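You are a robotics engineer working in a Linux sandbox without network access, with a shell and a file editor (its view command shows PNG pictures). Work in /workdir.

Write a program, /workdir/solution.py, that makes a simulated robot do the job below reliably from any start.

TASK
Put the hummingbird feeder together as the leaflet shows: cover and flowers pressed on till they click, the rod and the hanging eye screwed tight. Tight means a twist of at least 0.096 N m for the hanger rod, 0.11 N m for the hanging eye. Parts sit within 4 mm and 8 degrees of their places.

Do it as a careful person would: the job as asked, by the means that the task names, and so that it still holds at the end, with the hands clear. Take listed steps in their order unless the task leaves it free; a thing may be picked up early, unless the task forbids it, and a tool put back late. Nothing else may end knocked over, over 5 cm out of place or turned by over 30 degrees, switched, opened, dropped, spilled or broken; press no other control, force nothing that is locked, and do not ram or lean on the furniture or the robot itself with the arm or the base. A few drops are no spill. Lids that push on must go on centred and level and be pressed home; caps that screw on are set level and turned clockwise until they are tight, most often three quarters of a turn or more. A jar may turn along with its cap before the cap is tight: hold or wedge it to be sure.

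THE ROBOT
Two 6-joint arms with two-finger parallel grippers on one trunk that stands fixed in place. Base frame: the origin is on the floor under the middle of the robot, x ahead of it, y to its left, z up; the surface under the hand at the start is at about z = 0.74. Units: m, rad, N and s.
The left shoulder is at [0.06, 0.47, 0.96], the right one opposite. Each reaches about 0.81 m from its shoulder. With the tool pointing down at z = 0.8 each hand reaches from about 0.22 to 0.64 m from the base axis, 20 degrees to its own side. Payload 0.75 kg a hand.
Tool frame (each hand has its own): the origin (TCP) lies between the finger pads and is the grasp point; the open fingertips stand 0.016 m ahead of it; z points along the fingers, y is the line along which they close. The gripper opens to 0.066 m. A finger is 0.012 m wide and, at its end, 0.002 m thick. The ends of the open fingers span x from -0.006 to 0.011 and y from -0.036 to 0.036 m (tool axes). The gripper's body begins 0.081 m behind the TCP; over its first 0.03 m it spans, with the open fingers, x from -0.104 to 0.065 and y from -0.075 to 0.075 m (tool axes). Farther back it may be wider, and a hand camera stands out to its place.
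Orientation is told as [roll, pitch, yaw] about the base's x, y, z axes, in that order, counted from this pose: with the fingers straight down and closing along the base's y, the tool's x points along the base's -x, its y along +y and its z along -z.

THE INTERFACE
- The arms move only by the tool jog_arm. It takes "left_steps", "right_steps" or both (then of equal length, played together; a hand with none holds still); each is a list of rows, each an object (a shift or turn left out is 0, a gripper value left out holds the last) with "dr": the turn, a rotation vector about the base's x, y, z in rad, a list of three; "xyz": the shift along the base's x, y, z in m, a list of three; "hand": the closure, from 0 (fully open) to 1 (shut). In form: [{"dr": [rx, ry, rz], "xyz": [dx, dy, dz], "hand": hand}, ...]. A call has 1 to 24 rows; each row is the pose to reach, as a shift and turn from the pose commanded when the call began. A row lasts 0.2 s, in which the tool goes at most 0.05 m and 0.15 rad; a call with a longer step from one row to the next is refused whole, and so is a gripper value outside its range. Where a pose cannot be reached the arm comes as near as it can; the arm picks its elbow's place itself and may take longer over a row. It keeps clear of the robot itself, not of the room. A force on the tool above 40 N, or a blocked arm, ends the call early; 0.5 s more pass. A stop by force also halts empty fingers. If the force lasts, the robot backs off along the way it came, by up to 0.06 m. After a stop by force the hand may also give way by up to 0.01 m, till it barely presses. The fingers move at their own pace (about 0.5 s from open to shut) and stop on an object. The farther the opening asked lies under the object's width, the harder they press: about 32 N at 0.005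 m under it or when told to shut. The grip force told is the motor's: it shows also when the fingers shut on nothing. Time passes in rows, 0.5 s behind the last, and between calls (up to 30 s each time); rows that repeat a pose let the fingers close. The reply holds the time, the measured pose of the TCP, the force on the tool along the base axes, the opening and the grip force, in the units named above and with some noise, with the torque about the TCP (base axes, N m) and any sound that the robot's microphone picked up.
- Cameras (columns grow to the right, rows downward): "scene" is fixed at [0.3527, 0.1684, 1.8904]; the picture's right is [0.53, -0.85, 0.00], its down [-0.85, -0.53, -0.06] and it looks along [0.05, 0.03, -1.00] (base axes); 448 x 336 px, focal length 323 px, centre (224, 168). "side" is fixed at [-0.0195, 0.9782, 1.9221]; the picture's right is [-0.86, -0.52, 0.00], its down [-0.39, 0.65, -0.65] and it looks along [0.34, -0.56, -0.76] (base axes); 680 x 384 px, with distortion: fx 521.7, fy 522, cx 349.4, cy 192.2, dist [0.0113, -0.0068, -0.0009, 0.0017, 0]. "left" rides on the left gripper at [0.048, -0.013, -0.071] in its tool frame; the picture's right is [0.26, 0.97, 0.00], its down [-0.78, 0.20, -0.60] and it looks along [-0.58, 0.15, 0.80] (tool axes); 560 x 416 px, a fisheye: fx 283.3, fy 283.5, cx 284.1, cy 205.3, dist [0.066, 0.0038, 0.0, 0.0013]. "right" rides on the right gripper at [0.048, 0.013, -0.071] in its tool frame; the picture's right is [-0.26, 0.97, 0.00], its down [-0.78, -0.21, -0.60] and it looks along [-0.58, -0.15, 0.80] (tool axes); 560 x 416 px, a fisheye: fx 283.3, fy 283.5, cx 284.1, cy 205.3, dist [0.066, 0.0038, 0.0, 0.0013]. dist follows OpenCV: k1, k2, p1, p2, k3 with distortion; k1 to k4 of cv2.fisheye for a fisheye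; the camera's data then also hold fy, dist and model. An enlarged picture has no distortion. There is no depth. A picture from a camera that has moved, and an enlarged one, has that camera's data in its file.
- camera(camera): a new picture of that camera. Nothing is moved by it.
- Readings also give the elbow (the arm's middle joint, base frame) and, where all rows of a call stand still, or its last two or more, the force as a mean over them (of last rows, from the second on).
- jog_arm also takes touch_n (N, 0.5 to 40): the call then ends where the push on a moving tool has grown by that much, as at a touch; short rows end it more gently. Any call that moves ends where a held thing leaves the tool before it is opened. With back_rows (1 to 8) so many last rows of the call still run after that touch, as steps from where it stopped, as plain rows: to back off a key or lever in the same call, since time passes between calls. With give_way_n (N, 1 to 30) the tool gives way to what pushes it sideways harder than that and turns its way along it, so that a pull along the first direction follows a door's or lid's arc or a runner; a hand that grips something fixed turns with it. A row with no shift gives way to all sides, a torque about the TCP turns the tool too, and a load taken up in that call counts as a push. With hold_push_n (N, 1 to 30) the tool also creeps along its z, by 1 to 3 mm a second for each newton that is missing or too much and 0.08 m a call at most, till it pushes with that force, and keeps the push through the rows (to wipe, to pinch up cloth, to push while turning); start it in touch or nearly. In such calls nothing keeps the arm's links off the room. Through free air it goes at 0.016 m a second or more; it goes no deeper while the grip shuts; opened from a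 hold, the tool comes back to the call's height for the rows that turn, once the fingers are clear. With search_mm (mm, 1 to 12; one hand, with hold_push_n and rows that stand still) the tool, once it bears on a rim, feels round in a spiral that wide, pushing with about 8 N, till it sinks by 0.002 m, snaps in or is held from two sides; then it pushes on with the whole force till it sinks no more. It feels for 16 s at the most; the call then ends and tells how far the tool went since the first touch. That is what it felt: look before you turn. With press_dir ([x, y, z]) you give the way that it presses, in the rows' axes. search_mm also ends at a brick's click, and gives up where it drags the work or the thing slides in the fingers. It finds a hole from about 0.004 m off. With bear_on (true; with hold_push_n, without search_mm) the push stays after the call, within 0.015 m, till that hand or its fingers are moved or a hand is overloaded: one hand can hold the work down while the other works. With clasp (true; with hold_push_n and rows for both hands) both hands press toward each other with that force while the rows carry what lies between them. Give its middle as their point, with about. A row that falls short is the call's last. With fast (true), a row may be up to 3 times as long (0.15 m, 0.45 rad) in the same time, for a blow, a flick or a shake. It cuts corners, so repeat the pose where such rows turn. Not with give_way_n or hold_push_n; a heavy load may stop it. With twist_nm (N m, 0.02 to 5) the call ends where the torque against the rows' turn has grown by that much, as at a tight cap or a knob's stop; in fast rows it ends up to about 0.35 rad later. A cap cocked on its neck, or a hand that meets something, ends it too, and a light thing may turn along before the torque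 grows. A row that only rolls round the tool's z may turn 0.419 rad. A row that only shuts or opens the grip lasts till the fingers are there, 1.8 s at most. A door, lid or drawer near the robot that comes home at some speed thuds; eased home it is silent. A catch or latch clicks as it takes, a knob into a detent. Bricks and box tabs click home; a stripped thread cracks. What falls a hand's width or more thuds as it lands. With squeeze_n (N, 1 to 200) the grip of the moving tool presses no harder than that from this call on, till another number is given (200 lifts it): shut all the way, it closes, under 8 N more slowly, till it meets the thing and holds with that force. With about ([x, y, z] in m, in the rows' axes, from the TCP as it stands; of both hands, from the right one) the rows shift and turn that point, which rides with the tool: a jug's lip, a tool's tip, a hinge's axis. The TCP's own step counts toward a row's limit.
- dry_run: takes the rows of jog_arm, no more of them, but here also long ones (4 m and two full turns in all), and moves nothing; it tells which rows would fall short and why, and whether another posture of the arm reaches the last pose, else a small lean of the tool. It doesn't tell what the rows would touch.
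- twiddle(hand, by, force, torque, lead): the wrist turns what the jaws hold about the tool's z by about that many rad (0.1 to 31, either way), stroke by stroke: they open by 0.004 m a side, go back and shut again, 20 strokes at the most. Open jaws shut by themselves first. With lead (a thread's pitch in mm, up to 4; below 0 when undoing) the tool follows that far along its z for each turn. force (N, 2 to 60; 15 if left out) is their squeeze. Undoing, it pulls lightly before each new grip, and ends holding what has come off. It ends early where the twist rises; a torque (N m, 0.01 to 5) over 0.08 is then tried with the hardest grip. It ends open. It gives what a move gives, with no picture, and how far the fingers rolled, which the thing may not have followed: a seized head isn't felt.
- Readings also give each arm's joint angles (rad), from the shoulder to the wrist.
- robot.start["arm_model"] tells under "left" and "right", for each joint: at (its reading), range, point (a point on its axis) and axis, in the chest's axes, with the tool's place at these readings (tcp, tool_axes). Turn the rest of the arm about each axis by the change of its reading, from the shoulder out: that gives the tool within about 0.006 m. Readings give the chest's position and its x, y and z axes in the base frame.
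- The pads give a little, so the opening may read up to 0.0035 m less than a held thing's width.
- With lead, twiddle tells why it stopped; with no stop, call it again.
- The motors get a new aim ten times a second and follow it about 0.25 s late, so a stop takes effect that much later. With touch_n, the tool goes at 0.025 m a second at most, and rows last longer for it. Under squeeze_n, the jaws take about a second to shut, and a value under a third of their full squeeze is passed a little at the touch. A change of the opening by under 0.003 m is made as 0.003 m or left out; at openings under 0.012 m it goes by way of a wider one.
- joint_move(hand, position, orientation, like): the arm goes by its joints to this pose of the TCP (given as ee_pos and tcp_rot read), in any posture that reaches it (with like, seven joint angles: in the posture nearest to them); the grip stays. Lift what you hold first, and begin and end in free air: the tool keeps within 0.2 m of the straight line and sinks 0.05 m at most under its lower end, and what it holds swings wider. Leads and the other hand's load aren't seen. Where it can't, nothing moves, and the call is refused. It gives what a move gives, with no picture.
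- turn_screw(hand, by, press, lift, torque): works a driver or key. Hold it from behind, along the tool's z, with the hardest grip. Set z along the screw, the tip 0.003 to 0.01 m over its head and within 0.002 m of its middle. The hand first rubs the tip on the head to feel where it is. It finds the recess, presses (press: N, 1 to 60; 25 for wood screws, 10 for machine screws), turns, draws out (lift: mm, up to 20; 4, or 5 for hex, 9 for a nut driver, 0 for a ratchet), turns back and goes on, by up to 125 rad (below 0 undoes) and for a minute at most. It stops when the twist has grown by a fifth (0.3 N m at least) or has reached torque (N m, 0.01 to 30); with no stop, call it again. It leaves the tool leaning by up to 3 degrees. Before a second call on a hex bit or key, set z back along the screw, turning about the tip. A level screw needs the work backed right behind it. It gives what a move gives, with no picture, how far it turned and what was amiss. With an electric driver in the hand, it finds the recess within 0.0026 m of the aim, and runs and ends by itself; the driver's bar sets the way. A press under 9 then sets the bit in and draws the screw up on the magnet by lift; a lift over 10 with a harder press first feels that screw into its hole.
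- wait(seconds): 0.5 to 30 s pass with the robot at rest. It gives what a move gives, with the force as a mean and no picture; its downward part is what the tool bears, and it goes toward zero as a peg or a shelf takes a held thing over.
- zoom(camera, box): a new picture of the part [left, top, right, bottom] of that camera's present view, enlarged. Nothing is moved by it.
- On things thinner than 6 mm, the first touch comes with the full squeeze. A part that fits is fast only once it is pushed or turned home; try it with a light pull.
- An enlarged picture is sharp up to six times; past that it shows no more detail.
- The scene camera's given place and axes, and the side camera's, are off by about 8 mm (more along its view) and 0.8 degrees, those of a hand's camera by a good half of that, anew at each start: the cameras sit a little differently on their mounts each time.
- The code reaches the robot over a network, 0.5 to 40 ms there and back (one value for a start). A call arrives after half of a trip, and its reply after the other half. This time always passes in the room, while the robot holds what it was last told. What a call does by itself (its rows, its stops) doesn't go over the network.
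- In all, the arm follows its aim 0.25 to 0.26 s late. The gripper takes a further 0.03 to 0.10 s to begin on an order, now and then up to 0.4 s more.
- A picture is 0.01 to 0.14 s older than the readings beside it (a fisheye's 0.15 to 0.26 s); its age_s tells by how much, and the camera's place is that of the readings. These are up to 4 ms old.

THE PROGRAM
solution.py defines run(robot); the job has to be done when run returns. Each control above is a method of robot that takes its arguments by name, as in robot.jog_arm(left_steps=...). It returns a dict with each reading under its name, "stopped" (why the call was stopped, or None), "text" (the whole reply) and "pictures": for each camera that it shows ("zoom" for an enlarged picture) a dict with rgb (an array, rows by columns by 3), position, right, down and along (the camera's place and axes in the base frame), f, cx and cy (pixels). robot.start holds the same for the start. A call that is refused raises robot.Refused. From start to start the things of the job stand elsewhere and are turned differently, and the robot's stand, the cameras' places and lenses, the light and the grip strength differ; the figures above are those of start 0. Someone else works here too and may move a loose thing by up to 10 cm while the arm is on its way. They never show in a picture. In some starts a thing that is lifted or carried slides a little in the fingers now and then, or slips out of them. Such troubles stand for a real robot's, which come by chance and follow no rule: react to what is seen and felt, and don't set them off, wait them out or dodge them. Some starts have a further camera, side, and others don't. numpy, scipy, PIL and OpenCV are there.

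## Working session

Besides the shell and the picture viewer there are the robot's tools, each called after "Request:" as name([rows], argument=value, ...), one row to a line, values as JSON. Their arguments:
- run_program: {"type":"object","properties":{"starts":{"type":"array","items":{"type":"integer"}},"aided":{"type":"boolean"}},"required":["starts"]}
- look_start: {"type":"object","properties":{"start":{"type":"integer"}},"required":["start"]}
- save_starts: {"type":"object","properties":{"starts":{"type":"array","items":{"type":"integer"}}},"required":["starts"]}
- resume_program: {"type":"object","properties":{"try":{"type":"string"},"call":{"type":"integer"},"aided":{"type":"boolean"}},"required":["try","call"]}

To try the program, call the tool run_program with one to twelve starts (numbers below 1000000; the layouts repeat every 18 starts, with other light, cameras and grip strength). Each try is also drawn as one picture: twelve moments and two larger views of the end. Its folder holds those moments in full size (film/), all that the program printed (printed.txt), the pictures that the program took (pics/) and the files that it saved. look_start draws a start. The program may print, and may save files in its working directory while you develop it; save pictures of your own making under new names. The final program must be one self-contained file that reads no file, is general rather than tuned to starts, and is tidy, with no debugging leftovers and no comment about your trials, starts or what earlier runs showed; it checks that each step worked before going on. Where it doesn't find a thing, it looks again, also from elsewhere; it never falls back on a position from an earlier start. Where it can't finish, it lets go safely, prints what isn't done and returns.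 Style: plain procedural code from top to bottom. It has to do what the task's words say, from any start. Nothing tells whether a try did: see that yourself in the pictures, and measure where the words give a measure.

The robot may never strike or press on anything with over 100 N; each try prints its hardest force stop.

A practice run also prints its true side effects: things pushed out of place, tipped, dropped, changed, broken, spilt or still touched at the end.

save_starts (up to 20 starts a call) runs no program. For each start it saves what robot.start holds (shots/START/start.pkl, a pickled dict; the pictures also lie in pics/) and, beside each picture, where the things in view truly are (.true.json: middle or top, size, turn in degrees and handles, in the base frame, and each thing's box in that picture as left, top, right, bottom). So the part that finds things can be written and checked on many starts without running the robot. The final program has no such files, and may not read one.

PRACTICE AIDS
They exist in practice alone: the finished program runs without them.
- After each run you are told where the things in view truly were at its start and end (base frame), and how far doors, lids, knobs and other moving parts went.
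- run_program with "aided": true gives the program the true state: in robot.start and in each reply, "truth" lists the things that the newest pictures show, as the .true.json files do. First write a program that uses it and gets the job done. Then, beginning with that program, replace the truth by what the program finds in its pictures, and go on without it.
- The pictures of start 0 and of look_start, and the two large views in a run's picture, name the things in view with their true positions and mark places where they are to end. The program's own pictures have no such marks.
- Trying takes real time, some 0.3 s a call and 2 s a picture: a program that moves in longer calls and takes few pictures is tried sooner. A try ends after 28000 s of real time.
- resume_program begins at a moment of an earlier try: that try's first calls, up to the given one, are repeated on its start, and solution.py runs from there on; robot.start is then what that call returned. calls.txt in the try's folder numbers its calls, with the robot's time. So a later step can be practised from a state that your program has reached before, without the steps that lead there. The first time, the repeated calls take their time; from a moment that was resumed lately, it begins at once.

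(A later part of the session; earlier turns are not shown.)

```bash
cd /workdir && cat src/60_plan.py src/63_look.py
```

```text
# ---------------------------------------------------------------- planning grips

STEEP = (-50, -45, -40, -30, -20, -10, 0, 10, 20, 30, 40, 45, 50, 55)
ASLANT = (-50, -45, -40, 40, 45, 50, 55)
# For each way that a part may rest: the height of the grip on it, how far the fingertips' lowest corner reaches past
# that, the width there (all in mm), and the tool's leans from the part's axis (degrees).
HOLDS = {('bowl', 'upright'): (26, 9, 17.4, STEEP[3:10]),
         ('ring', 'upright'): (7.3, 4.5, 4.5, (0,)),
         ('cover', 'upright'): (21, 7, 32, STEEP),
         ('flower', 'upright'): (20, 8, 26.3, STEEP),
         ('flower', 'lying'): (20, 6.5, 26.3, ASLANT),
         ('flower', 'inverted'): (11, 6.5, 21.7, [180 - lean for lean in ASLANT]),
         ('rod', 'lying'): (46, 4.3, 18, (-90, -80, -70, -60, -55, -50, -45)),
         ('moat', 'upright'): (13, 8, 50, STEEP),
         ('moat', 'lying'): (13, 8, 50, ASLANT),
         ('moat', 'inverted'): (8, 8, 50, [180 - lean for lean in ASLANT]),
         ('eye', 'upright'): (11, 7, 17.6, STEEP),
         ('eye', 'lying'): (27.3, 4, 29.6, ASLANT)}
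GRIP_YAWS = dict(eye=(90, 270), flower=range(18, 360, 36), ring=range(54, 360, 72))
GAPE = 0.014
HOVER = 0.045


def attitude(pose):
    return 'upright' if pose[2, 2] > 0.7 else 'inverted' if pose[2, 2] < -0.7 else 'lying'


def grip_leans(part):
    return np.radians(HOLDS.get((part.kind, attitude(part.pose)), [()])[-1])


def grip_at(part, yaw, lean):
    """The tool's pose in the part's axes, and the part's width there."""
    height, past, width = np.array(HOLDS[part.kind, attitude(part.pose)][:3]) * MM
    R = tool_axes(yaw, lean)
    slender = part.kind in ('rod', 'eye') and attitude(part.pose) == 'lying'
    down = (np.sign(lean) * heading(yaw) if slender else np.sign(R[2, 2]) * UP) @ R
    aside = np.tanh(10 * down[0]) * max(0, 0.0065 - past / (abs(down[0]) + down[2]))
    ahead = (past - (TIP_HALF - abs(aside)) * abs(down[0])) / down[2]
    point = height * UP + (0.092 * heading(yaw - np.pi / 2) if part.kind == 'ring' else 0)
    centred = part.kind == 'eye' and not slender
    return SimpleNamespace(pose=frame(R, point + R @ (0 if centred else -TIP[0] - aside, 0, ahead - TIP[2])), width=width,
                           cost=0.0)


def pinch_at(part, yaw, lean):
    """A grip across the middle of a part however it lies, best along or across its axis."""
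    R = part.pose[:3, :3].T @ tool_axes(yaw, lean)
    shape = KINDS[part.kind]
    across = shape.cloud @ R[:, 1]
    point = shape.height / 2 * UP
    point = point + R[:, 1] * ((across.max() + across.min()) / 2 - point @ R[:, 1])
    return SimpleNamespace(pose=frame(R, point + R @ (-TIP[0], 0, 0.004 - TIP[2])), width=np.ptp(across),
                           cost=abs(np.sin(2 * np.arccos(R[2, 1]))))


def grips(part, lean):
    """The grips with this lean from the part's axis; with no lean, pinches from above."""
    if lean is None:
        pinches = [pinch_at(part, yaw, lean) for yaw in np.radians(np.arange(0, 360, 10)) for lean in (-0.3, 0, 0.3, 0.6)]
        return [pinch for pinch in pinches if pinch.width + GAPE < OPEN]
    if attitude(part.pose) == 'lying':
        yaws = np.arctan2(part.pose[2, 1], part.pose[2, 0]) + np.radians(np.r_[-20:21:5, 160:201:5])
    else:
        yaws = np.radians(GRIP_YAWS.get(part.kind, range(0, 360, 15)))
    return [grip_at(part, yaw, lean) for yaw in yaws]


def posture_cost(side, T, width, cloud, wrist=0.0):
    """How awkward it is to come down to the pose T and close the fingers there to width; inf where it cannot be done."""
    cost, lean = 0.0, angle_between(T[:3, 2], -UP)
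    for height in (0, HOVER):
        q = joints_for(side, shifted(T, height * UP))
        if lean > 1.1 or not within_limits(q):
            return np.inf
        cost = max(cost, 0.3 * abs(q[3]) + 1.5 * max(0, 0.9 - q[2]) + 1.5 * max(0, 0.7 - q[4]))
    room = min(clearance(shifted(T, height * UP), min(width + gape, OPEN), cloud)
               for height, gape in ((0, 0), (0, GAPE), (0.015, GAPE), (0.03, GAPE)))
    cost += sum(gap(T[:3, 3], failed[:3, 3]) < 0.02 and turn_between(T, failed) < 0.5 for failed in world.failed)
    cost += 0.06 * abs(q[5] - wrist) + 0.7 * lean ** 2 + 0.15 * lean
    return cost + 40 * max(0, 0.01 - room) if room > 0.0015 else np.inf


def cheapest(choices):
    return min(choices, key=lambda choice: choice[0], default=(np.inf, None))


def best_pick(side, part, lean, cloud):
    return cheapest((posture_cost(side, part.pose @ grip.pose, grip.width, cloud) + grip.cost, grip)
                    for grip in grips(part, lean))


def best_drop(side, kind, grip, seat, cloud, wrist):
    """The cost, and the part's pose, for setting it on a seat, turned there as suits the arm."""
    if attitude(seat) == 'lying' and kind != 'eye':
        spin = np.arctan2(seat[2, 1], seat[2, 0]) - np.arctan2(-grip.pose[1, 2], -grip.pose[0, 2])
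        seat = seat @ frame(turn(UP * spin))
    centre = frame(None, apply(seat, (0, 0, KINDS[kind].height / 2)))
    poses = [centre @ frame(turn(UP * yaw)) @ inverse(centre) @ seat for yaw in np.radians(np.arange(0, 360, 12))]
    return cheapest((posture_cost(side, pose @ grip.pose, grip.width - 0.002, cloud, wrist), pose) for pose in poses)


def plan_move(part, seats, leans):
    """The cheapest way to take the part to one of the seats, or None."""
    cloud, best = obstacles(part), SimpleNamespace(cost=np.inf)
    picks = [(*best_pick(side, part, lean, cloud), side, lean) for side in SIDES for lean in leans]
    for cost, grip, side, lean in sorted(picks, key=lambda pick: pick[0]):
        for key, seat in seats.items():
            if cost < best.cost:
                more, place = best_drop(side, part.kind, grip, seat, cloud, joints_for(side, part.pose @ grip.pose)[5])
                if cost + more < best.cost:
                    best = SimpleNamespace(cost=cost + more, side=side, lean=lean, key=key, place=place)
    return best if np.isfinite(best.cost) else None


def plan_home(part, seats):
    """The plan for taking a part straight to the feeder; the eye has to be held from right above to be turned."""
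    return plan_move(part, seats, [lean for lean in grip_leans(part) if lean == 0 or part.kind != 'eye'])


# ---------------------------------------------------------------- choosing places

def free_spots(part, room, apart):
    """Level places with so much room from rims and edges, and so far apart from the other parts."""
    spots = AREA_LOW + np.argwhere(world.room[::10, ::10] > room) * 10 * MM
    for other in world.parts:
        if other is not part:
            axis = apply(other.pose, np.linspace(0, KINDS[other.kind].height, 8)[:, None] * UP)
            distance = np.linalg.norm(spots[:, None] - axis[:, :2], axis=2).min(axis=1)
            spots = spots[distance > KINDS[other.kind].radius + apart]
    return spots


def shoulder_gap(side, spots):
    return np.linalg.norm(spots[..., :2] - world.arms[side].shoulder[:2], axis=-1)


def nearer_side(point):
    return min(SIDES, key=lambda side: shoulder_gap(side, point))


def resting_at(kind, spot, R):
    """The pose, with the axes R, in which a part rests with its middle over the spot."""
    shape = KINDS[kind]
    height = support(np.r_[spot, 0]) - (shape.cloud @ R[2]).min()
    return frame(R, (*(spot - R[:2, 2] * shape.height / 2), height))


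def righted(part):
    """The axes that a tipped part is given next: an inverted one is first laid on its side."""
    tilt = 90 if part.kind == 'rod' else 0 if attitude(part.pose) != 'inverted' else 80 if part.kind == 'flower' else 90
    return turn([0, np.radians(tilt), 0])


def site_cost(spots):
    """The left arm has to stand upright over the feeder; the right one should reach it as well as may be."""
    return shoulder_gap('right', spots) + 10 * np.maximum(0, np.abs(shoulder_gap('left', spots) - 0.45) - 0.06)


def handy_spots(part, side):
    """Free places for a part, within easy reach of this arm and of the left one; no two are close together."""
    radius = max(KINDS[part.kind].radius, KINDS[part.kind].height / 2)
    spots = free_spots(part, radius + 0.015, radius + 0.035)
    chosen = []
    for spot in spots[np.argsort(np.maximum(*[np.abs(shoulder_gap(arm, spots) - 0.4) for arm in ('left', side)]))]:
        if len(chosen) < 16 and all(gap(spot, other) > 0.03 for other in chosen):
            chosen.append(spot)
    return chosen


def plan_relay(part, seats):
    """The plan for first putting a part down elsewhere, righted if that can be done, or None."""
    start, plans = part.pose, []
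    for axes, leans in ((righted(part), grip_leans(part)), (start[:3, :3], [None] * part.astray)):
        for count, spot in enumerate(handy_spots(part, nearer_side(middle(part)))):
            plan = plan_move(part, {0: resting_at(part.kind, spot, axes)}, leans)
            if plan:
                part.pose = plan.place
                onward = plan_home(part, seats)
                part.pose = start
                plans.append((plan.cost + (onward.cost if onward else 5), plan))
            if count >= 3 and cheapest(plans)[0] < 5:
                break
        if plans:
            break
    return cheapest(plans)[1]


# ---------------------------------------------------------------- looking at parts from near by

def box_of(part, margin):
    cloud = KINDS[part.kind].cloud
    return apply(part.pose, corners(cloud.min(axis=0) - margin, cloud.max(axis=0) + margin))


def reaches(view, part, off):
    """Ever shorter search lengths for a part that may lie so far off."""
    reach = off * view['f'] / np.linalg.norm(middle(part) - view['pose'][:3, 3])
    return [r for r in (40, 28, 20, 14, 10, 7, 5) if r < reach] + [5, 3, 3, 2, 2]


def locate(view, part, spread, off, pivot, turns=()):
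    """Fit a part that may lie so far off; where it fits badly, try it also turned about the pivot."""
    best = part.pose, -1.0
    for spin in [(0, 0, 0), *turns]:
        if best[1] < 0.55:
            start = pivot @ frame(turn(spin)) @ inverse(pivot) @ part.pose
            fits = [fit([view], part.kind, start, spread, reaches(view, part, far), pivot) for far in (0.4 * off, off)]
            best = max(best, *fits, key=lambda result: result[1])
    note('locate', part.kind, round(best[1], 2), 1000 * (best[0] - part.pose)[:3, 3], np.degrees(turn_vector(best[0][:3, :3] @ part.pose[:3, :3].T)), view=view, parts=[(part.kind, best[0])])
    return best


def look_at(side, part):
    """See exactly where a loose part rests."""
    tilt, height = (0.1, 0.001) if part.astray else (0.003, 2e-5)
    turns = [(0, 0, -0.4), (0, 0, 0.4)] * (part.kind == 'flower' and not part.astray)
    pose, score = locate(close_view(side, box_of(part, 0.008)), part, (tilt, tilt, 0.3, 0.01, 0.01, height), 0.005,
                         frame(None, middle(part)), turns)
    if score < (0.15 if part.astray else 0.25):
        world.doubts.append(middle(part))
        raise Trouble(f'the {part.kind} is not as it was')
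    part.pose = pose


def look_in_hand(side, part, *more):
    """See how the part sits in the fingers; gives the picture, which also holds the points in more."""
    part.pose = tool(side) @ inverse(part.grip.pose)
    if part.kind == 'ring':
        view, spread = wide_view(side), (0.05, 0.05, 0.1, 0.002, 0.0005, 0.002)
        turns = [(0, 0, -0.1), (0, 0, 0.1), (0.1, 0, 0), (-0.1, 0, 0), (0.2, 0, 0), (-0.2, 0, 0)]
    else:
        view, spread = close_view(side, np.vstack([box_of(part, 0.006), *more])), (0.02, 0.08, 0.1, 0.002, 0.0005, 0.002)
        turns = [(0, angle, 0) for angle in (-0.25, 0.25, -0.5, 0.5)]
    hand = true_tool(side, view['joints'])
    pose, score = locate(view, part, spread, 0.005, hand @ frame(None, 0.7 * TIP), turns)
    if score < 0.12:
        raise Trouble(f'the {part.kind} is not to be seen in the fingers')
    part.pose, part.grip.pose = pose, inverse(pose) @ hand
    return view


def feeder_base():
    """The part of the feeder that tells best where it stands."""
    return (seated('cover') or seated('bowl'))[0]


def look_at_feeder(view, mark, off, least=0.02):
    """Find the feeder in a picture by one of its parts; gives that part's pose as this very picture has it."""
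    before, tilt = mark.pose, min(0.01, 2.5 * off)
    turns = [(0, 0, spin) for spin in (-0.25, 0.25, -0.5, 0.5)] * (mark.kind == 'cover' and off > 0.006)
    seen, score = locate(view, mark, (tilt, tilt, 0.05, 2 * off, 2 * off, 0.15 * tilt), off, before, turns)
    if score < least:
        raise Trouble('the feeder is not where it was')
    if score < 0.18:
        return before
    spin = turn_vector(seen[:3, :3] @ before[:3, :3].T) * UP * (mark.kind == 'cover')
    move = frame(turn(spin), (*seen[:2, 3], before[2, 3])) @ frame(None, -before[:3, 3])
    for part in seated():
        part.pose = move @ part.pose
    return seen


def viewpoints(side, point, distance, count):
    """Poses that look at a point: the first from right above, the others from as different sides as may be."""
    cloud, choices, chosen = obstacles(), [], []
    for yaw in np.radians(np.arange(0, 360, 20)):
        for lean in (-0.27, -0.7, 0.25):
            T = looking_pose(side, point, tool_axes(yaw, lean), distance)
            q = joints_for(side, T)
            if within_limits(q + 0.03) and within_limits(q - 0.06) and abs(q[3]) < 1.3 and clearance(T, OPEN, cloud) > 0.025:
                choices.append((T, unit(point - apply(T, world.arms[side].mount[:3, 3])), 0.03 * abs(q[5]) + 0.05 * abs(q[3])))
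    if len(choices) < count:
        raise Trouble(f'the {side} hand cannot look there')
    while len(chosen) < count:
        merits = [min([angle_between(ray, other[1]) for other in chosen] or [-angle_between(ray, -UP)]) - cost
                  for _, ray, cost in choices]
        chosen.append(choices.pop(int(np.argmax(merits))))
    return [T for T, _, _ in chosen]


def visit(side, poses):
    """Go through the poses with the open hand, and give a picture from each."""
    withdraw(SIDES[side == 'left'])
    set_opening(side, OPEN)
    for T in poses:
        travel(side, T, margin=0.02)
        yield wide_view(side)


def look_down_on_feeder():
    base = feeder_base()
    withdraw('right')
    set_opening('left', OPEN)
    travel('left', viewpoints('left', middle(base), 0.19, 1)[0])
    look_at_feeder(close_view('left', box_of(base, 0.012)), base, 0.007, 0.25)


def look_round(kind, point):
    """Three pictures from different sides of where such a part may be."""
    side = nearer_side(point)
    return list(visit(side, viewpoints(side, point, 0.17 + 0.7 * KINDS[kind].radius + 0.2 * KINDS[kind].height, 3)))


# ---------------------------------------------------------------- finding a part that has dropped or tipped over

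# the tilts at which a stray part may rest, in how many directions at most; the turn that leaves it alike, in how many steps
STRAYS = dict(bowl=((0, 10), 30, 360, 1), ring=((0, 12), 30, 72, 6), cover=((0, 12), 30, 72, 4),
              rod=((75, 90, 105), 24, 360, 1), moat=((0, 35, 65, 90, 115, 145, 180), 12, 360, 1),
              flower=((0, 40, 78, 110, 145, 180), 10, 72, 2), eye=((0, 40, 70, 95, 130, 180), 10, 180, 3))


def stray_axes(kind, tilts=None):
    usual, most, period, steps = STRAYS[kind]
    axes = []
    for tilt in np.radians(tilts or usual):
        for way in np.linspace(0, 2 * np.pi, max(1, round(most * np.sin(tilt))), endpoint=False):
            axes += [turn(heading(way) * tilt) @ turn(UP * (way + np.radians(period * k / steps))) for k in range(steps)]
    return axes


def best_pose(views, kind, centres, axes):
    """The pose that fits the pictures best, starting from each of the axes at the likeliest of the centres."""
    shape = KINDS[kind]
    points = shape.cloud[::max(1, len(shape.cloud) // 150)] - shape.height / 2 * UP
    shares = [cv2.GaussianBlur(colour_share(balanced(view), shape.colour), (0, 0), 2) for view in views]
    fits = []
    for R in axes:
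        hits = np.sum([np.sqrt(sample(share, project(view, centres[:, None] + points @ R.T)).mean(axis=1))
                       for share, view in zip(shares, views)], axis=0)
        centre = centres[hits.argmax()]
        fits.append(fit(views, kind, frame(R, centre - R[:, 2] * shape.height / 2), (0.3,) * 3 + (0.01,) * 3,
                        (14, 10, 7, 7, 5, 3, 3, 2, 2), frame(None, centre)))
    fits.sort(key=lambda result: -result[1])
    note('best_pose', kind, [round(f[1], 2) for f in fits[:6]], 1000 * apply(fits[0][0], (0, 0, shape.height / 2)), round(np.degrees(np.arccos(fits[0][0][2, 2]))))
    for view in views: note('  seen', view=view, parts=[(kind, fits[0][0])])
    return fits[0]


def stray_spots(views, kind):
    """Where the pictures show a patch of the part's colour and size that no known part accounts for."""
    shape = KINDS[kind]
    known = [part for part in world.parts if KINDS[part.kind].colour == shape.colour and part.kind != 'ring']
    patches = (colour_share(map_without(views, known), shape.colour) > 0.5) & world.bare
    if kind in ('cover', 'moat'):
        patches = grown(~grown(~patches, 5), 5)
    labels = cv2.connectedComponents(grown(patches, 11 if kind == 'rod' else 4).astype(np.uint8))[1] * patches
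    spots = []
    for label in np.flatnonzero(np.bincount(labels.ravel()) > 100)[1:]:
        cell, radius = cv2.minEnclosingCircle(np.argwhere(labels == label).astype(np.float32))
        spots.append((abs(np.log(radius * MM / max(shape.radius, shape.height / 2))), map_point(cell, MAP_LEVEL)))
    return [spot for misfit, spot in sorted(spots, key=lambda choice: choice[0])[:3] if misfit < 0.8]


def overviews():
    """Pictures of the table: first from the scene camera, then from the hands."""
    yield scene_views()
    for side, y in (('left', 0.15), ('right', -0.15), ('left', 0.45)):
        yield list(visit(side, viewpoints(side, np.array([0.48, y, TABLE]), 0.33, 1)))


def search_for(kind):
    """Find a part that does not stand on the table as it should, however it lies."""
    for views in overviews():
        for spot in stray_spots(views, kind):
            ray = views[0]['pose'][:3, 3] - spot
            centres = spot + np.arange(-0.008, 0.06, 0.004)[:, None] * ray / ray[2]
            with suppress(Trouble):
                pose, score = best_pose(look_round(kind, centres[5]), kind, centres, stray_axes(kind))
                if score > 0.25:
                    world.parts.append(new_part(kind, pose, astray=True))
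                    return
    print(f'A {kind} is not to be found')
```

```bash
cd /workdir && cat src/66_handle.py src/70_steps.py src/80_run.py
```

```text
# ---------------------------------------------------------------- taking, carrying and setting down

def lower(side, goal):
    """Go down to the pose goal in stages that the arm's springiness takes up; tells whether the tool got there."""
    for _ in range(10):
        depth = tool(side)[2, 3] - goal[2, 3]
        end = shifted(goal, (depth - 0.008 if depth > 0.011 else 0) * UP)
        line_to(side, end, 0.005)
        lag = tool(side)[2, 3] - end[2, 3]
        note('lower', round(1000 * depth, 1), 1000 * (tool(side) - end)[:3, 3], world.reading[side + '_force'])
        if lag > (0.002 if world.reading[side + '_force'][2] > 5.5 else 0.005):
            return False
        if depth <= 0.011:
            return True
    return False


def press(side, force, **options):
    start = tool(side)
    reply = push(side, [dict(xyz=[0, 0, 0])] * 6, force, **options)
    note('press', force, options, 1000 * (tool(side) - start)[:3, 3], reply['stopped'], reply[side + '_force'], world.heard)


def holds(side, width, play=0.004):
    return opening(side) > 0.0012 and abs(opening(side) + 0.001 - width) < play


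def check_grip(side, part):
    if not holds(side, part.grip.width):
        raise Trouble(f'the {part.kind} is not between the fingers')


def pick_grip(side, part, lean):
    cost, grip = best_pick(side, part, lean, obstacles(part))
    if not np.isfinite(cost):
        raise Trouble(f'the {side} hand cannot get at the {part.kind}')
    return grip


def take(side, part, lean):
    """Come down over a part, look at it once more, and close the fingers on it."""
    note('TAKE', part.kind, side, lean and round(np.degrees(lean)), 1000 * middle(part), attitude(part.pose))
    withdraw(SIDES[side == 'left'])
    set_opening(side, OPEN)
    travel(side, shifted(part.pose @ pick_grip(side, part, lean).pose, HOVER * UP))
    look_at(side, part)
    part.grip = pick_grip(side, part, lean)
    goal = part.pose @ part.grip.pose
    set_opening(side, part.grip.width + GAPE)
    if turn_between(tool(side), goal) > 0.1:
        travel(side, shifted(goal, HOVER * UP))
    settle(side, shifted(goal, 0.015 * UP), 0.002)
    world.failed.append(goal)
    world.doubts.append(middle(part))
    lower(side, goal)
    if tool(side)[2, 3] > goal[2, 3] + 0.004:
        raise Trouble(f'the fingers met something beside the {part.kind}')
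    settle(side, goal, 0.0012)
    set_opening(side, 0)
    note('grip', 1000 * (tool(side) - goal)[:3, 3], opening(side), part.grip.width)
    if not holds(side, part.grip.width, 0.012 if lean is None else 0.003):
        raise Trouble(f'the fingers missed the {part.kind}')
    world.failed.pop()
    world.doubts.pop()
    off = inverse(goal) @ tool(side)
    off[1, 3] = 0
    part.grip.pose, part.grip.width = part.grip.pose @ off, opening(side) + 0.001
    world.arms[side].load, part.rest = part, part.pose


def aimed(side, part, seat):
    """The tool's pose that puts the held part on the seat, turned about the upright as it is now."""
    centre = frame(None, (0, 0, KINDS[part.kind].height / 2))
    offset = (tool(side) @ inverse(part.grip.pose))[:3, :3] @ seat[:3, :3].T
    yaw = np.arctan2(offset[1, 0] - offset[0, 1], offset[0, 0] + offset[1, 1])
    return frame(turn(UP * yaw) @ seat[:3, :3], (seat @ centre)[:3, 3]) @ inverse(centre) @ part.grip.pose


def carry_over(side, part, seat, height, wrist=None):
    """Bring the held part to a height over the seat; gives the pose that it will have there."""
    cost, place = best_drop(side, part.kind, part.grip, seat, obstacles(part), wrist or joints(side)[5])
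    if not np.isfinite(cost):
        raise Trouble(f'the {side} hand cannot bring the {part.kind} to its place')
    goal = shifted(place @ part.grip.pose, height * UP)
    if gap(tool(side)[:3, 3], goal[:3, 3]) < 0.025 and turn_between(tool(side), goal) < 0.25 and tool(side)[2, 3] > goal[2, 3] - 0.006:
        line_to(side, goal)
    else:
        line_to(side, shifted(tool(side), 0.02 * UP), 0.01)
        travel(side, goal, part)
    check_grip(side, part)
    return place


def let_go(side, part):
    """Open the fingers on a part that rests, and draw them away."""
    set_opening(side, min(OPEN, part.grip.width + 0.012))
    world.arms[side].load = None
    away = -tool(side)[:3, 2] * 0.05 + 0.01 * UP if part.seated and part.kind == 'rod' else HOVER * UP
    line_to(side, shifted(tool(side), away))


def set_down(side, part, place):
    """Put the held part on the table or a tray, and see where it has come to rest."""
    place = carry_over(side, part, place, 0.015)
    with suppress(Trouble):
        look_in_hand(side, part)
    if turn_between(tool(side), aimed(side, part, place)) > 0.08:
        place = carry_over(side, part, place, 0.015)
    goal = aimed(side, part, place)
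    lower(side, shifted(goal, -0.003 * UP))
    check_grip(side, part)
    part.pose = shifted(goal @ inverse(part.grip.pose), (tool(side) - goal)[:3, 3] * (1, 1, 0))
    part.astray = abs(part.pose[2, 2] - (part.kind != 'rod')) > 0.001
    let_go(side, part)
    set_opening(side, OPEN)
    look_at(side, part)


# ---------------------------------------------------------------- putting parts on the feeder

# height on the feeder's base part when home; how far above that a part first meets the feeder, and comes to rest
SEATS = dict(ring=(12.6, 21.4, 0), cover=(27.5, 6.5, 1.7), flower=(3.5, 7.5, 0.5), rod=(-4.2, 31, 7.6),
             moat=(100, 31.7, 0), eye=(124, 7.1, 4.1))


def seat_of(kind, hole=None):
    place = np.eye(4) if hole is None else fifths(0.044)[hole]
    return feeder_base().pose @ shifted(place, SEATS[kind][0] * MM * UP)


def fetch(kind, holes=(None,)):
    """Take a part in the hand that can bring it home, by way of other places if need be; gives hand, part and hole."""
    seats = {hole: seat_of(kind, hole) for hole in holes}
    for part in sorted(loose(kind), key=lambda part: (not part.astray, gap(middle(part), middle(feeder_base())))):
        for _ in range(4):
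            plan = plan_home(part, seats)
            note('PLAN', kind, plan and (round(plan.cost, 2), plan.side, plan.key))
            if plan:
                if kind in ('ring', 'cover'):
                    look_down_on_feeder()
                take(plan.side, part, plan.lean)
                return plan.side, part, plan.key
            plan = plan_relay(part, seats)
            if not plan:
                break
            take(plan.side, part, plan.lean)
            set_down(plan.side, part, plan.place)
    raise Trouble(f'no hand can bring the {kind} to the feeder' if loose(kind) else f'the {kind} is not to be seen')


def sight(side, part, hole):
    """Look at the held part and at the feeder; gives the tool's pose that brings the part home."""
    mark = the('moat') if part.kind == 'eye' else feeder_base()
    view = look_in_hand(side, part, box_of(mark, 0.005))
    if part.kind == 'cover':
        return aimed(side, part, seat_of('cover'))
    seen = look_at_feeder(view, mark, 0.0006 if part.kind == 'ring' else 0.004)
    seat = seat_of(part.kind, hole)
    point = seat[:3, 3] * (1, 1, 0) + min(seat[2, 3], mark.pose[2, 3] + 0.03) * UP
    return aimed(side, part, shifted(seat, apply(seen @ inverse(mark.pose), point) - point))


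def line_up(side, part, hole):
    """Hold the part a little over its seat; gives the tool's pose that brings it home."""
    for _ in range(3):
        carry_over(side, part, seat_of(part.kind, hole), (SEATS[part.kind][1] + 12) * MM,
                   STROKE_START if part.kind == 'eye' else None)
        goal = sight(side, part, hole)
        note('miss', 1000 * (tool(side) - goal)[:3, 3], np.degrees(turn_between(tool(side), goal)))
        if gap(tool(side)[:3, 3], goal[:3, 3]) < 0.005 and turn_between(tool(side), goal) < 0.08:
            break
    return goal


def rests(side, part):
    """Whether the held part is seen to be down on its seat."""
    goal = sight(side, part, None)
    miss = (tool(side) - goal)[:3, 3] - SEATS[part.kind][2] * MM * UP
    note('rests', 1000 * miss, np.degrees(turn_between(tool(side), goal)))
    return gap(miss, (0, 0)) < 0.004 and miss[2] < 0.005 and turn_between(tool(side), goal) < 0.07


def clicked():
    return any(word in sound for sound in world.heard for word in ('snap', 'click'))


def pressed_home(side):
    for force in (10, 17, 24, 30, 30):
        if not clicked():
            press(side, force)
    press(side, 1)
    return clicked()


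def insert(side, part, hole=None):
    """Line the held part up by sight and lower it onto its seat; press it home, or start it on its thread."""
    mouth, rest = np.array(SEATS[part.kind][1:]) * MM
    for attempt in range(7):
        goal = shifted(line_up(side, part, hole), (attempt > 2) * 0.0012 * heading(attempt * np.pi / 2))
        settle(side, shifted(goal, (mouth + 0.005) * UP), 0.0015)
        world.heard = []
        entered = lower(side, shifted(goal, (mouth - 0.0045) * UP))
        if part.kind in ('flower', 'cover'):
            if not entered and not clicked():
                press(side, 10, search_mm=3)
            elif not clicked():
                lower(side, shifted(goal, (rest - 0.001) * UP))
            home = clicked() or tool(side)[2, 3] < goal[2, 3] + mouth - 0.003 and pressed_home(side)
        elif part.kind == 'eye':
            home = tool(side)[2, 3] < goal[2, 3] + mouth and catches(side, part)
        else:
            if entered:
                lower(side, shifted(goal, (rest - 0.002) * UP))
            home = tool(side)[2, 3] < goal[2, 3] + rest + 0.005 and rests(side, part)
        note('z', 1000 * (tool(side) - goal)[:3, 3], home)
        if home:
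            return
        check_grip(side, part)
        line_to(side, shifted(tool(side), (goal[2, 3] + mouth + 0.012 - tool(side)[2, 3]) * UP), 0.01)
    raise Trouble(f'the {part.kind} does not go onto its seat')


def leave_on_feeder(side, part, hole=None):
    seat = shifted(seat_of(part.kind, hole), part.to_go * UP)
    part.pose = aimed(side, part, seat) @ inverse(part.grip.pose)
    part.seated, part.astray, part.hole = True, False, hole
    let_go(side, part)


def seen_home(kind):
    """Look round the seat of a part; keeps it as seated if it is seen to rest there, else forgets it."""
    seat = shifted(seat_of(kind), SEATS[kind][2] * MM * UP)
    part = new_part(kind, seat)
    world.parts = [other for other in world.parts if other.kind != kind] + [part]
    try:
        part.pose, score = best_pose(look_round(kind, middle(part)), kind, middle(part)[None], stray_axes(kind, [0]))
        part.seated = score > 0.2 and np.linalg.norm((part.pose - seat)[:3, 3]) < 0.006 and part.pose[2, 2] > np.cos(0.08)
    finally:
        world.parts = world.parts if part.seated else world.parts[:-1]
    if part.seated:
        part.to_go = SEATS[kind][2] * MM
        part.pose = frame(turn(UP * np.arctan2(part.pose[1, 0], part.pose[0, 0])), seat[:3, 3])
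    return part.seated


# ---------------------------------------------------------------- screwing

# twist asked for, pitch, and height of the fingertips on the part
THREADS = dict(rod=(0.096, 1.25 * MM, 94 * MM), eye=(0.11, 1.0 * MM, 4 * MM))
STROKE_START, STROKE_END = -2.5, 2.2
TWIST_MARGIN = 0.06


def roll(side, axis, angles, force, **options):
    """Turn the hand about its axis while it pushes; gives the twist that it then bears, and whether it was stopped."""
    reply = push(side, [dict(dr=(axis * angle).tolist()) for angle in angles], force, **options)
    note('roll', round(angles[-1], 2), round(joints(side)[5], 2), 1000 * tool(side)[:3, 3], round(-axis @ reply[side + '_moment'], 3), reply[side + '_force'], opening(side), reply['stopped'], world.heard)
    return -axis @ reply[side + '_moment'], bool(reply['stopped'])


def stroke(side, wanted, force):
    """Turn the held part on while pressing the feeder onto the table; tells whether it bore the wanted twist."""
    axis = forward(side, world.arms[side].command)[:3, 2]
    while joints(side)[5] < STROKE_END - 0.1:
        angle = min(STROKE_END - joints(side)[5], 3.0)
        angles = np.linspace(0, angle, int(angle / 0.16) + 2)[1:]
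        borne, stopped = roll(side, axis, [*angles, angle, angle, angle], force, twist_nm=0.1)
        if stopped or borne > 0.1:
            twists = [1.0, 1.0]
            while len(twists) < 11 and max(twists[-2:]) > 0.09:
                twists.append(roll(side, axis, [0.04, 0.08, 0.08, 0.08, 0.08], force + 3)[0])
                if sum(twist > wanted for twist in twists[2:]) == 2:
                    return True
            if len(twists) == 11 or not holds(side, 0.018, 0.003):
                return False
    return False


def turn_on(side, part):
    """Give the held part one stroke, and keep count of how far it still has to go."""
    wanted, pitch, _ = THREADS[part.kind]
    start = joints(side)[5]
    tight = stroke(side, wanted + TWIST_MARGIN, 5 + 4 * np.clip(-part.to_go / pitch, 0, 1.5))
    part.to_go -= (joints(side)[5] - start) / (2 * np.pi) * pitch
    part.tight = tight and part.to_go < 2 * pitch
    note('STROKE', tight, 1000 * part.to_go)
    press(side, 1)


def catches(side, eye):
    """Give the eye its first stroke and a light pull; tells whether the feeder is seen to rise with it."""
    eye.to_go = SEATS['eye'][2] * MM
    turn_on(side, eye)
    start, moat = tool(side), the('moat')
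    line_to(side, shifted(start, 0.009 * UP), 0.004)
    rise = (tool(side) - start)[:3, 3]
    view = close_view(side, box_of(moat, 0.012))
    pose, score = max((fit([view], 'moat', shifted(moat.pose, share * rise), (0.01, 0.01, 0.01, 0.005, 0.005, 0.002),
                           reaches(view, moat, 0.005)) for share in (0, 1)), key=lambda result: result[1])
    note('pull', 1000 * rise, round(score, 2), 1000 * (pose - moat.pose)[:3, 3], view=view, parts=[('moat', pose)])
    lower(side, shifted(start, 0.001 * UP))
    return score > 0.12 and pose[2, 3] - moat.pose[2, 3] > rise[2] / 2


def upright_pose(part):
    """The left tool straight over a part that is on its way down its thread, with the wrist wound back."""
    point = apply(seat_of(part.kind), (0, 0, max(part.to_go, 0) + THREADS[part.kind][2] + TIP[2]))
    T = frame(tool_axes(np.arctan2(part.pose[1, 1], part.pose[0, 1])), point)
    wrist = joints_for('left', T)[5]
    wound = (wrist - STROKE_START + 0.2) % np.pi + STROKE_START - 0.2 if part.kind == 'eye' else STROKE_START
    return T @ frame(turn(UP * (wound - wrist)))


def screw_tight(part):
    """Turn a part that stands on its thread with the left hand, stroke by stroke, until it is tight."""
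    withdraw('right')
    set_opening('left', 0.046)
    travel('left', shifted(upright_pose(part), 0.05 * UP))
    while not part.tight and part.to_go > -3 * THREADS[part.kind][1]:
        look_at_feeder(close_view('left', box_of(feeder_base(), 0.008)), feeder_base(), 0.006)
        settle('left', upright_pose(part), 0.001)
        set_opening('left', 0)
        note('regrip', 1000 * (tool('left') - upright_pose(part))[:3, 3], opening('left'), 1000 * feeder_base().pose[:2, 3])
        if not holds('left', 0.018, 0.003):
            part.seated = False
            raise Trouble(f'the {part.kind} is not between the fingers')
        before = part.to_go
        turn_on('left', part)
        closing = tool('left')[:3, 1]
        part.pose = frame(turn(UP * np.arctan2(closing[1], closing[0])), apply(seat_of(part.kind), max(part.to_go, 0) * UP))
        set_opening('left', 0.046)
        line_to('left', shifted(tool('left'), (0.05 if part.tight else 0.012) * UP))
        if not part.tight:
            swing_to('left', np.r_[joints('left')[:5], joints_for('left', upright_pose(part))[5]])
            if before - part.to_go < 0.2 * THREADS[part.kind][1]:
                raise Trouble(f'the {part.kind} sticks on its thread')
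    if not part.tight:
        part.to_go = 0.0
        raise Trouble(f'the {part.kind} does not come tight')


# ---------------------------------------------------------------- the steps of the leaflet

def place_bowl():
    """Stand the bowl where the ring has room and the arms can work over it."""
    bowl = the('bowl')
    for room, apart in ((0.085, 0.125), (0.078, 0.11), (0.07, 0.1)):
        spots = free_spots(bowl, room, apart)
        if len(spots) and site_cost(spots).min() < 1.1:
            break
    if not len(spots):
        raise Trouble('there is no room for the feeder')
    site = spots[site_cost(spots).argmin()]
    note('SITE', site, room, site_cost(site))
    if gap(site, middle(bowl)) > 0.015 or bowl.astray:
        plan = plan_move(bowl, {0: resting_at('bowl', site, np.eye(3))}, grip_leans(bowl))
        if not plan:
            raise Trouble('no hand can move the bowl')
        take(plan.side, bowl, plan.lean)
        set_down(plan.side, bowl, plan.place)
    bowl.pose = resting_at('bowl', middle(bowl)[:2], np.eye(3))
    bowl.seated = True


def put_on(kind):
    """Lay the ring or the moat on its ledge."""
    side, part, _ = fetch(kind)
    insert(side, part)
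    leave_on_feeder(side, part)
    if not seen_home(kind):
        raise Trouble(f'the {kind} does not lie on its seat')


def open_holes():
    return [hole for hole in range(5) if all(part.hole != hole for part in world.parts)]


def press_on(kind):
    """Press the cover or one flower on till it clicks."""
    if kind == 'flower' and world.feeder_moved:
        look_down_on_feeder()
    side, part, hole = fetch(kind, open_holes() if kind == 'flower' else [None])
    insert(side, part, hole)
    press(side, 1)
    leave_on_feeder(side, part, hole)
    KINDS['cover'] = make_cover(open_holes())
    world.feeder_moved = kind == 'cover'


def screw_on(kind):
    """Set the rod or the eye on its thread, if it is not there yet, and turn it tight."""
    if not seated(kind):
        side, part, _ = fetch(kind)
        part.to_go = SEATS[kind][2] * MM
        insert(side, part)
        leave_on_feeder(side, part)
    screw_tight(the(kind))


# ---------------------------------------------------------------- the job

STEPS = dict(bowl=('stand the bowl in a free place', lambda _: place_bowl()), ring=('put the ring on', put_on),
             cover=('press the cover on', press_on), flower=('press the flowers in', press_on),
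             rod=('screw the rod in', screw_on), moat=('put the moat on', put_on), eye=('screw the eye on', screw_on))
TRIES = 9


def begin(robot):
    world.robot, world.reading, world.lenses = robot, robot.start, robot.start['pictures']
    world.arms = {side: describe_arm(robot.start, side) for side in SIDES}
    for side in SIDES:
        guess_command(side, 0)
    world.scene_errors, world.white, world.fixed = np.zeros(6), {}, np.zeros((0, 3))
    world.parts, world.trays, world.heard, world.failed, world.doubts = [], [], [], [], []
    world.feeder_moved = False
    KINDS['cover'] = make_cover(range(5))


def free_hand(side):
    """After a trouble: put what the hand still holds on a free place, and draw the fingers clear."""
    arm = world.arms[side]
    part = arm.load
    if part and holds(side, part.grip.width):
        line_to(side, raised(side, tool(side), tool(side)[2, 3] + 0.035), 0.01)
        cloud, held = obstacles(part), tool(side) @ inverse(part.grip.pose)
        places = [resting_at(part.kind, spot, axes) for axes in (righted(part), held[:3, :3])
                  for spot in handy_spots(part, side)]
        reachable = (place for place in places if np.isfinite(best_drop(side, part.kind, part.grip, place, cloud, 0.0)[0]))
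        set_down(side, part, next(reachable, part.rest))
    elif not arm.parked:
        arm.load = None
        set_opening(side, min(OPEN, opening(side) + 0.012))
        line_to(side, raised(side, tool(side), tool(side)[2, 3] + 0.05))


def persist(name, step):
    """Do a step; after a trouble free the hands and begin it anew."""
    for count in range(TRIES):
        try:
            for side in SIDES if count else ():
                free_hand(side)
            return step()
        except (Trouble, world.robot.Refused) as trouble:
            print(f'Trying to {name}: {trouble}')
            note('TROUBLE', name, trouble)
    raise Trouble(f'could not {name}')


def do_step(kind):
    """Look over the table, search for a part that is missing, and put one part of this kind in its place."""
    look_over_table()
    if len(loose(kind)) + len(seated(kind)) < COUNTS[kind]:
        if kind not in ('ring', 'rod', 'moat', 'eye') or not seen_home(kind):
            search_for(kind)
    if kind in to_do():
        STEPS[kind][1](kind)


def to_do():
    return [kind for kind in STEPS if sum(part.tight or kind not in THREADS for part in seated(kind)) < COUNTS[kind]]


def run(robot):
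    begin(robot)
    try:
        persist('find the parts', learn_errors)
        while to_do():
            kind = to_do()[0]
            note('STEP', kind)
            persist(STEPS[kind][0], lambda: do_step(kind))
    except Trouble as trouble:
        print(f'Giving up: {trouble}. Not done:', '; '.join(STEPS[kind][0] for kind in to_do()))
    for side in SIDES:
        for finish in (free_hand, withdraw) if to_do() else (withdraw,):
            try:
                finish(side)
            except (Trouble, robot.Refused) as trouble:
                print(f'Clearing the {side} hand: {trouble}')
```

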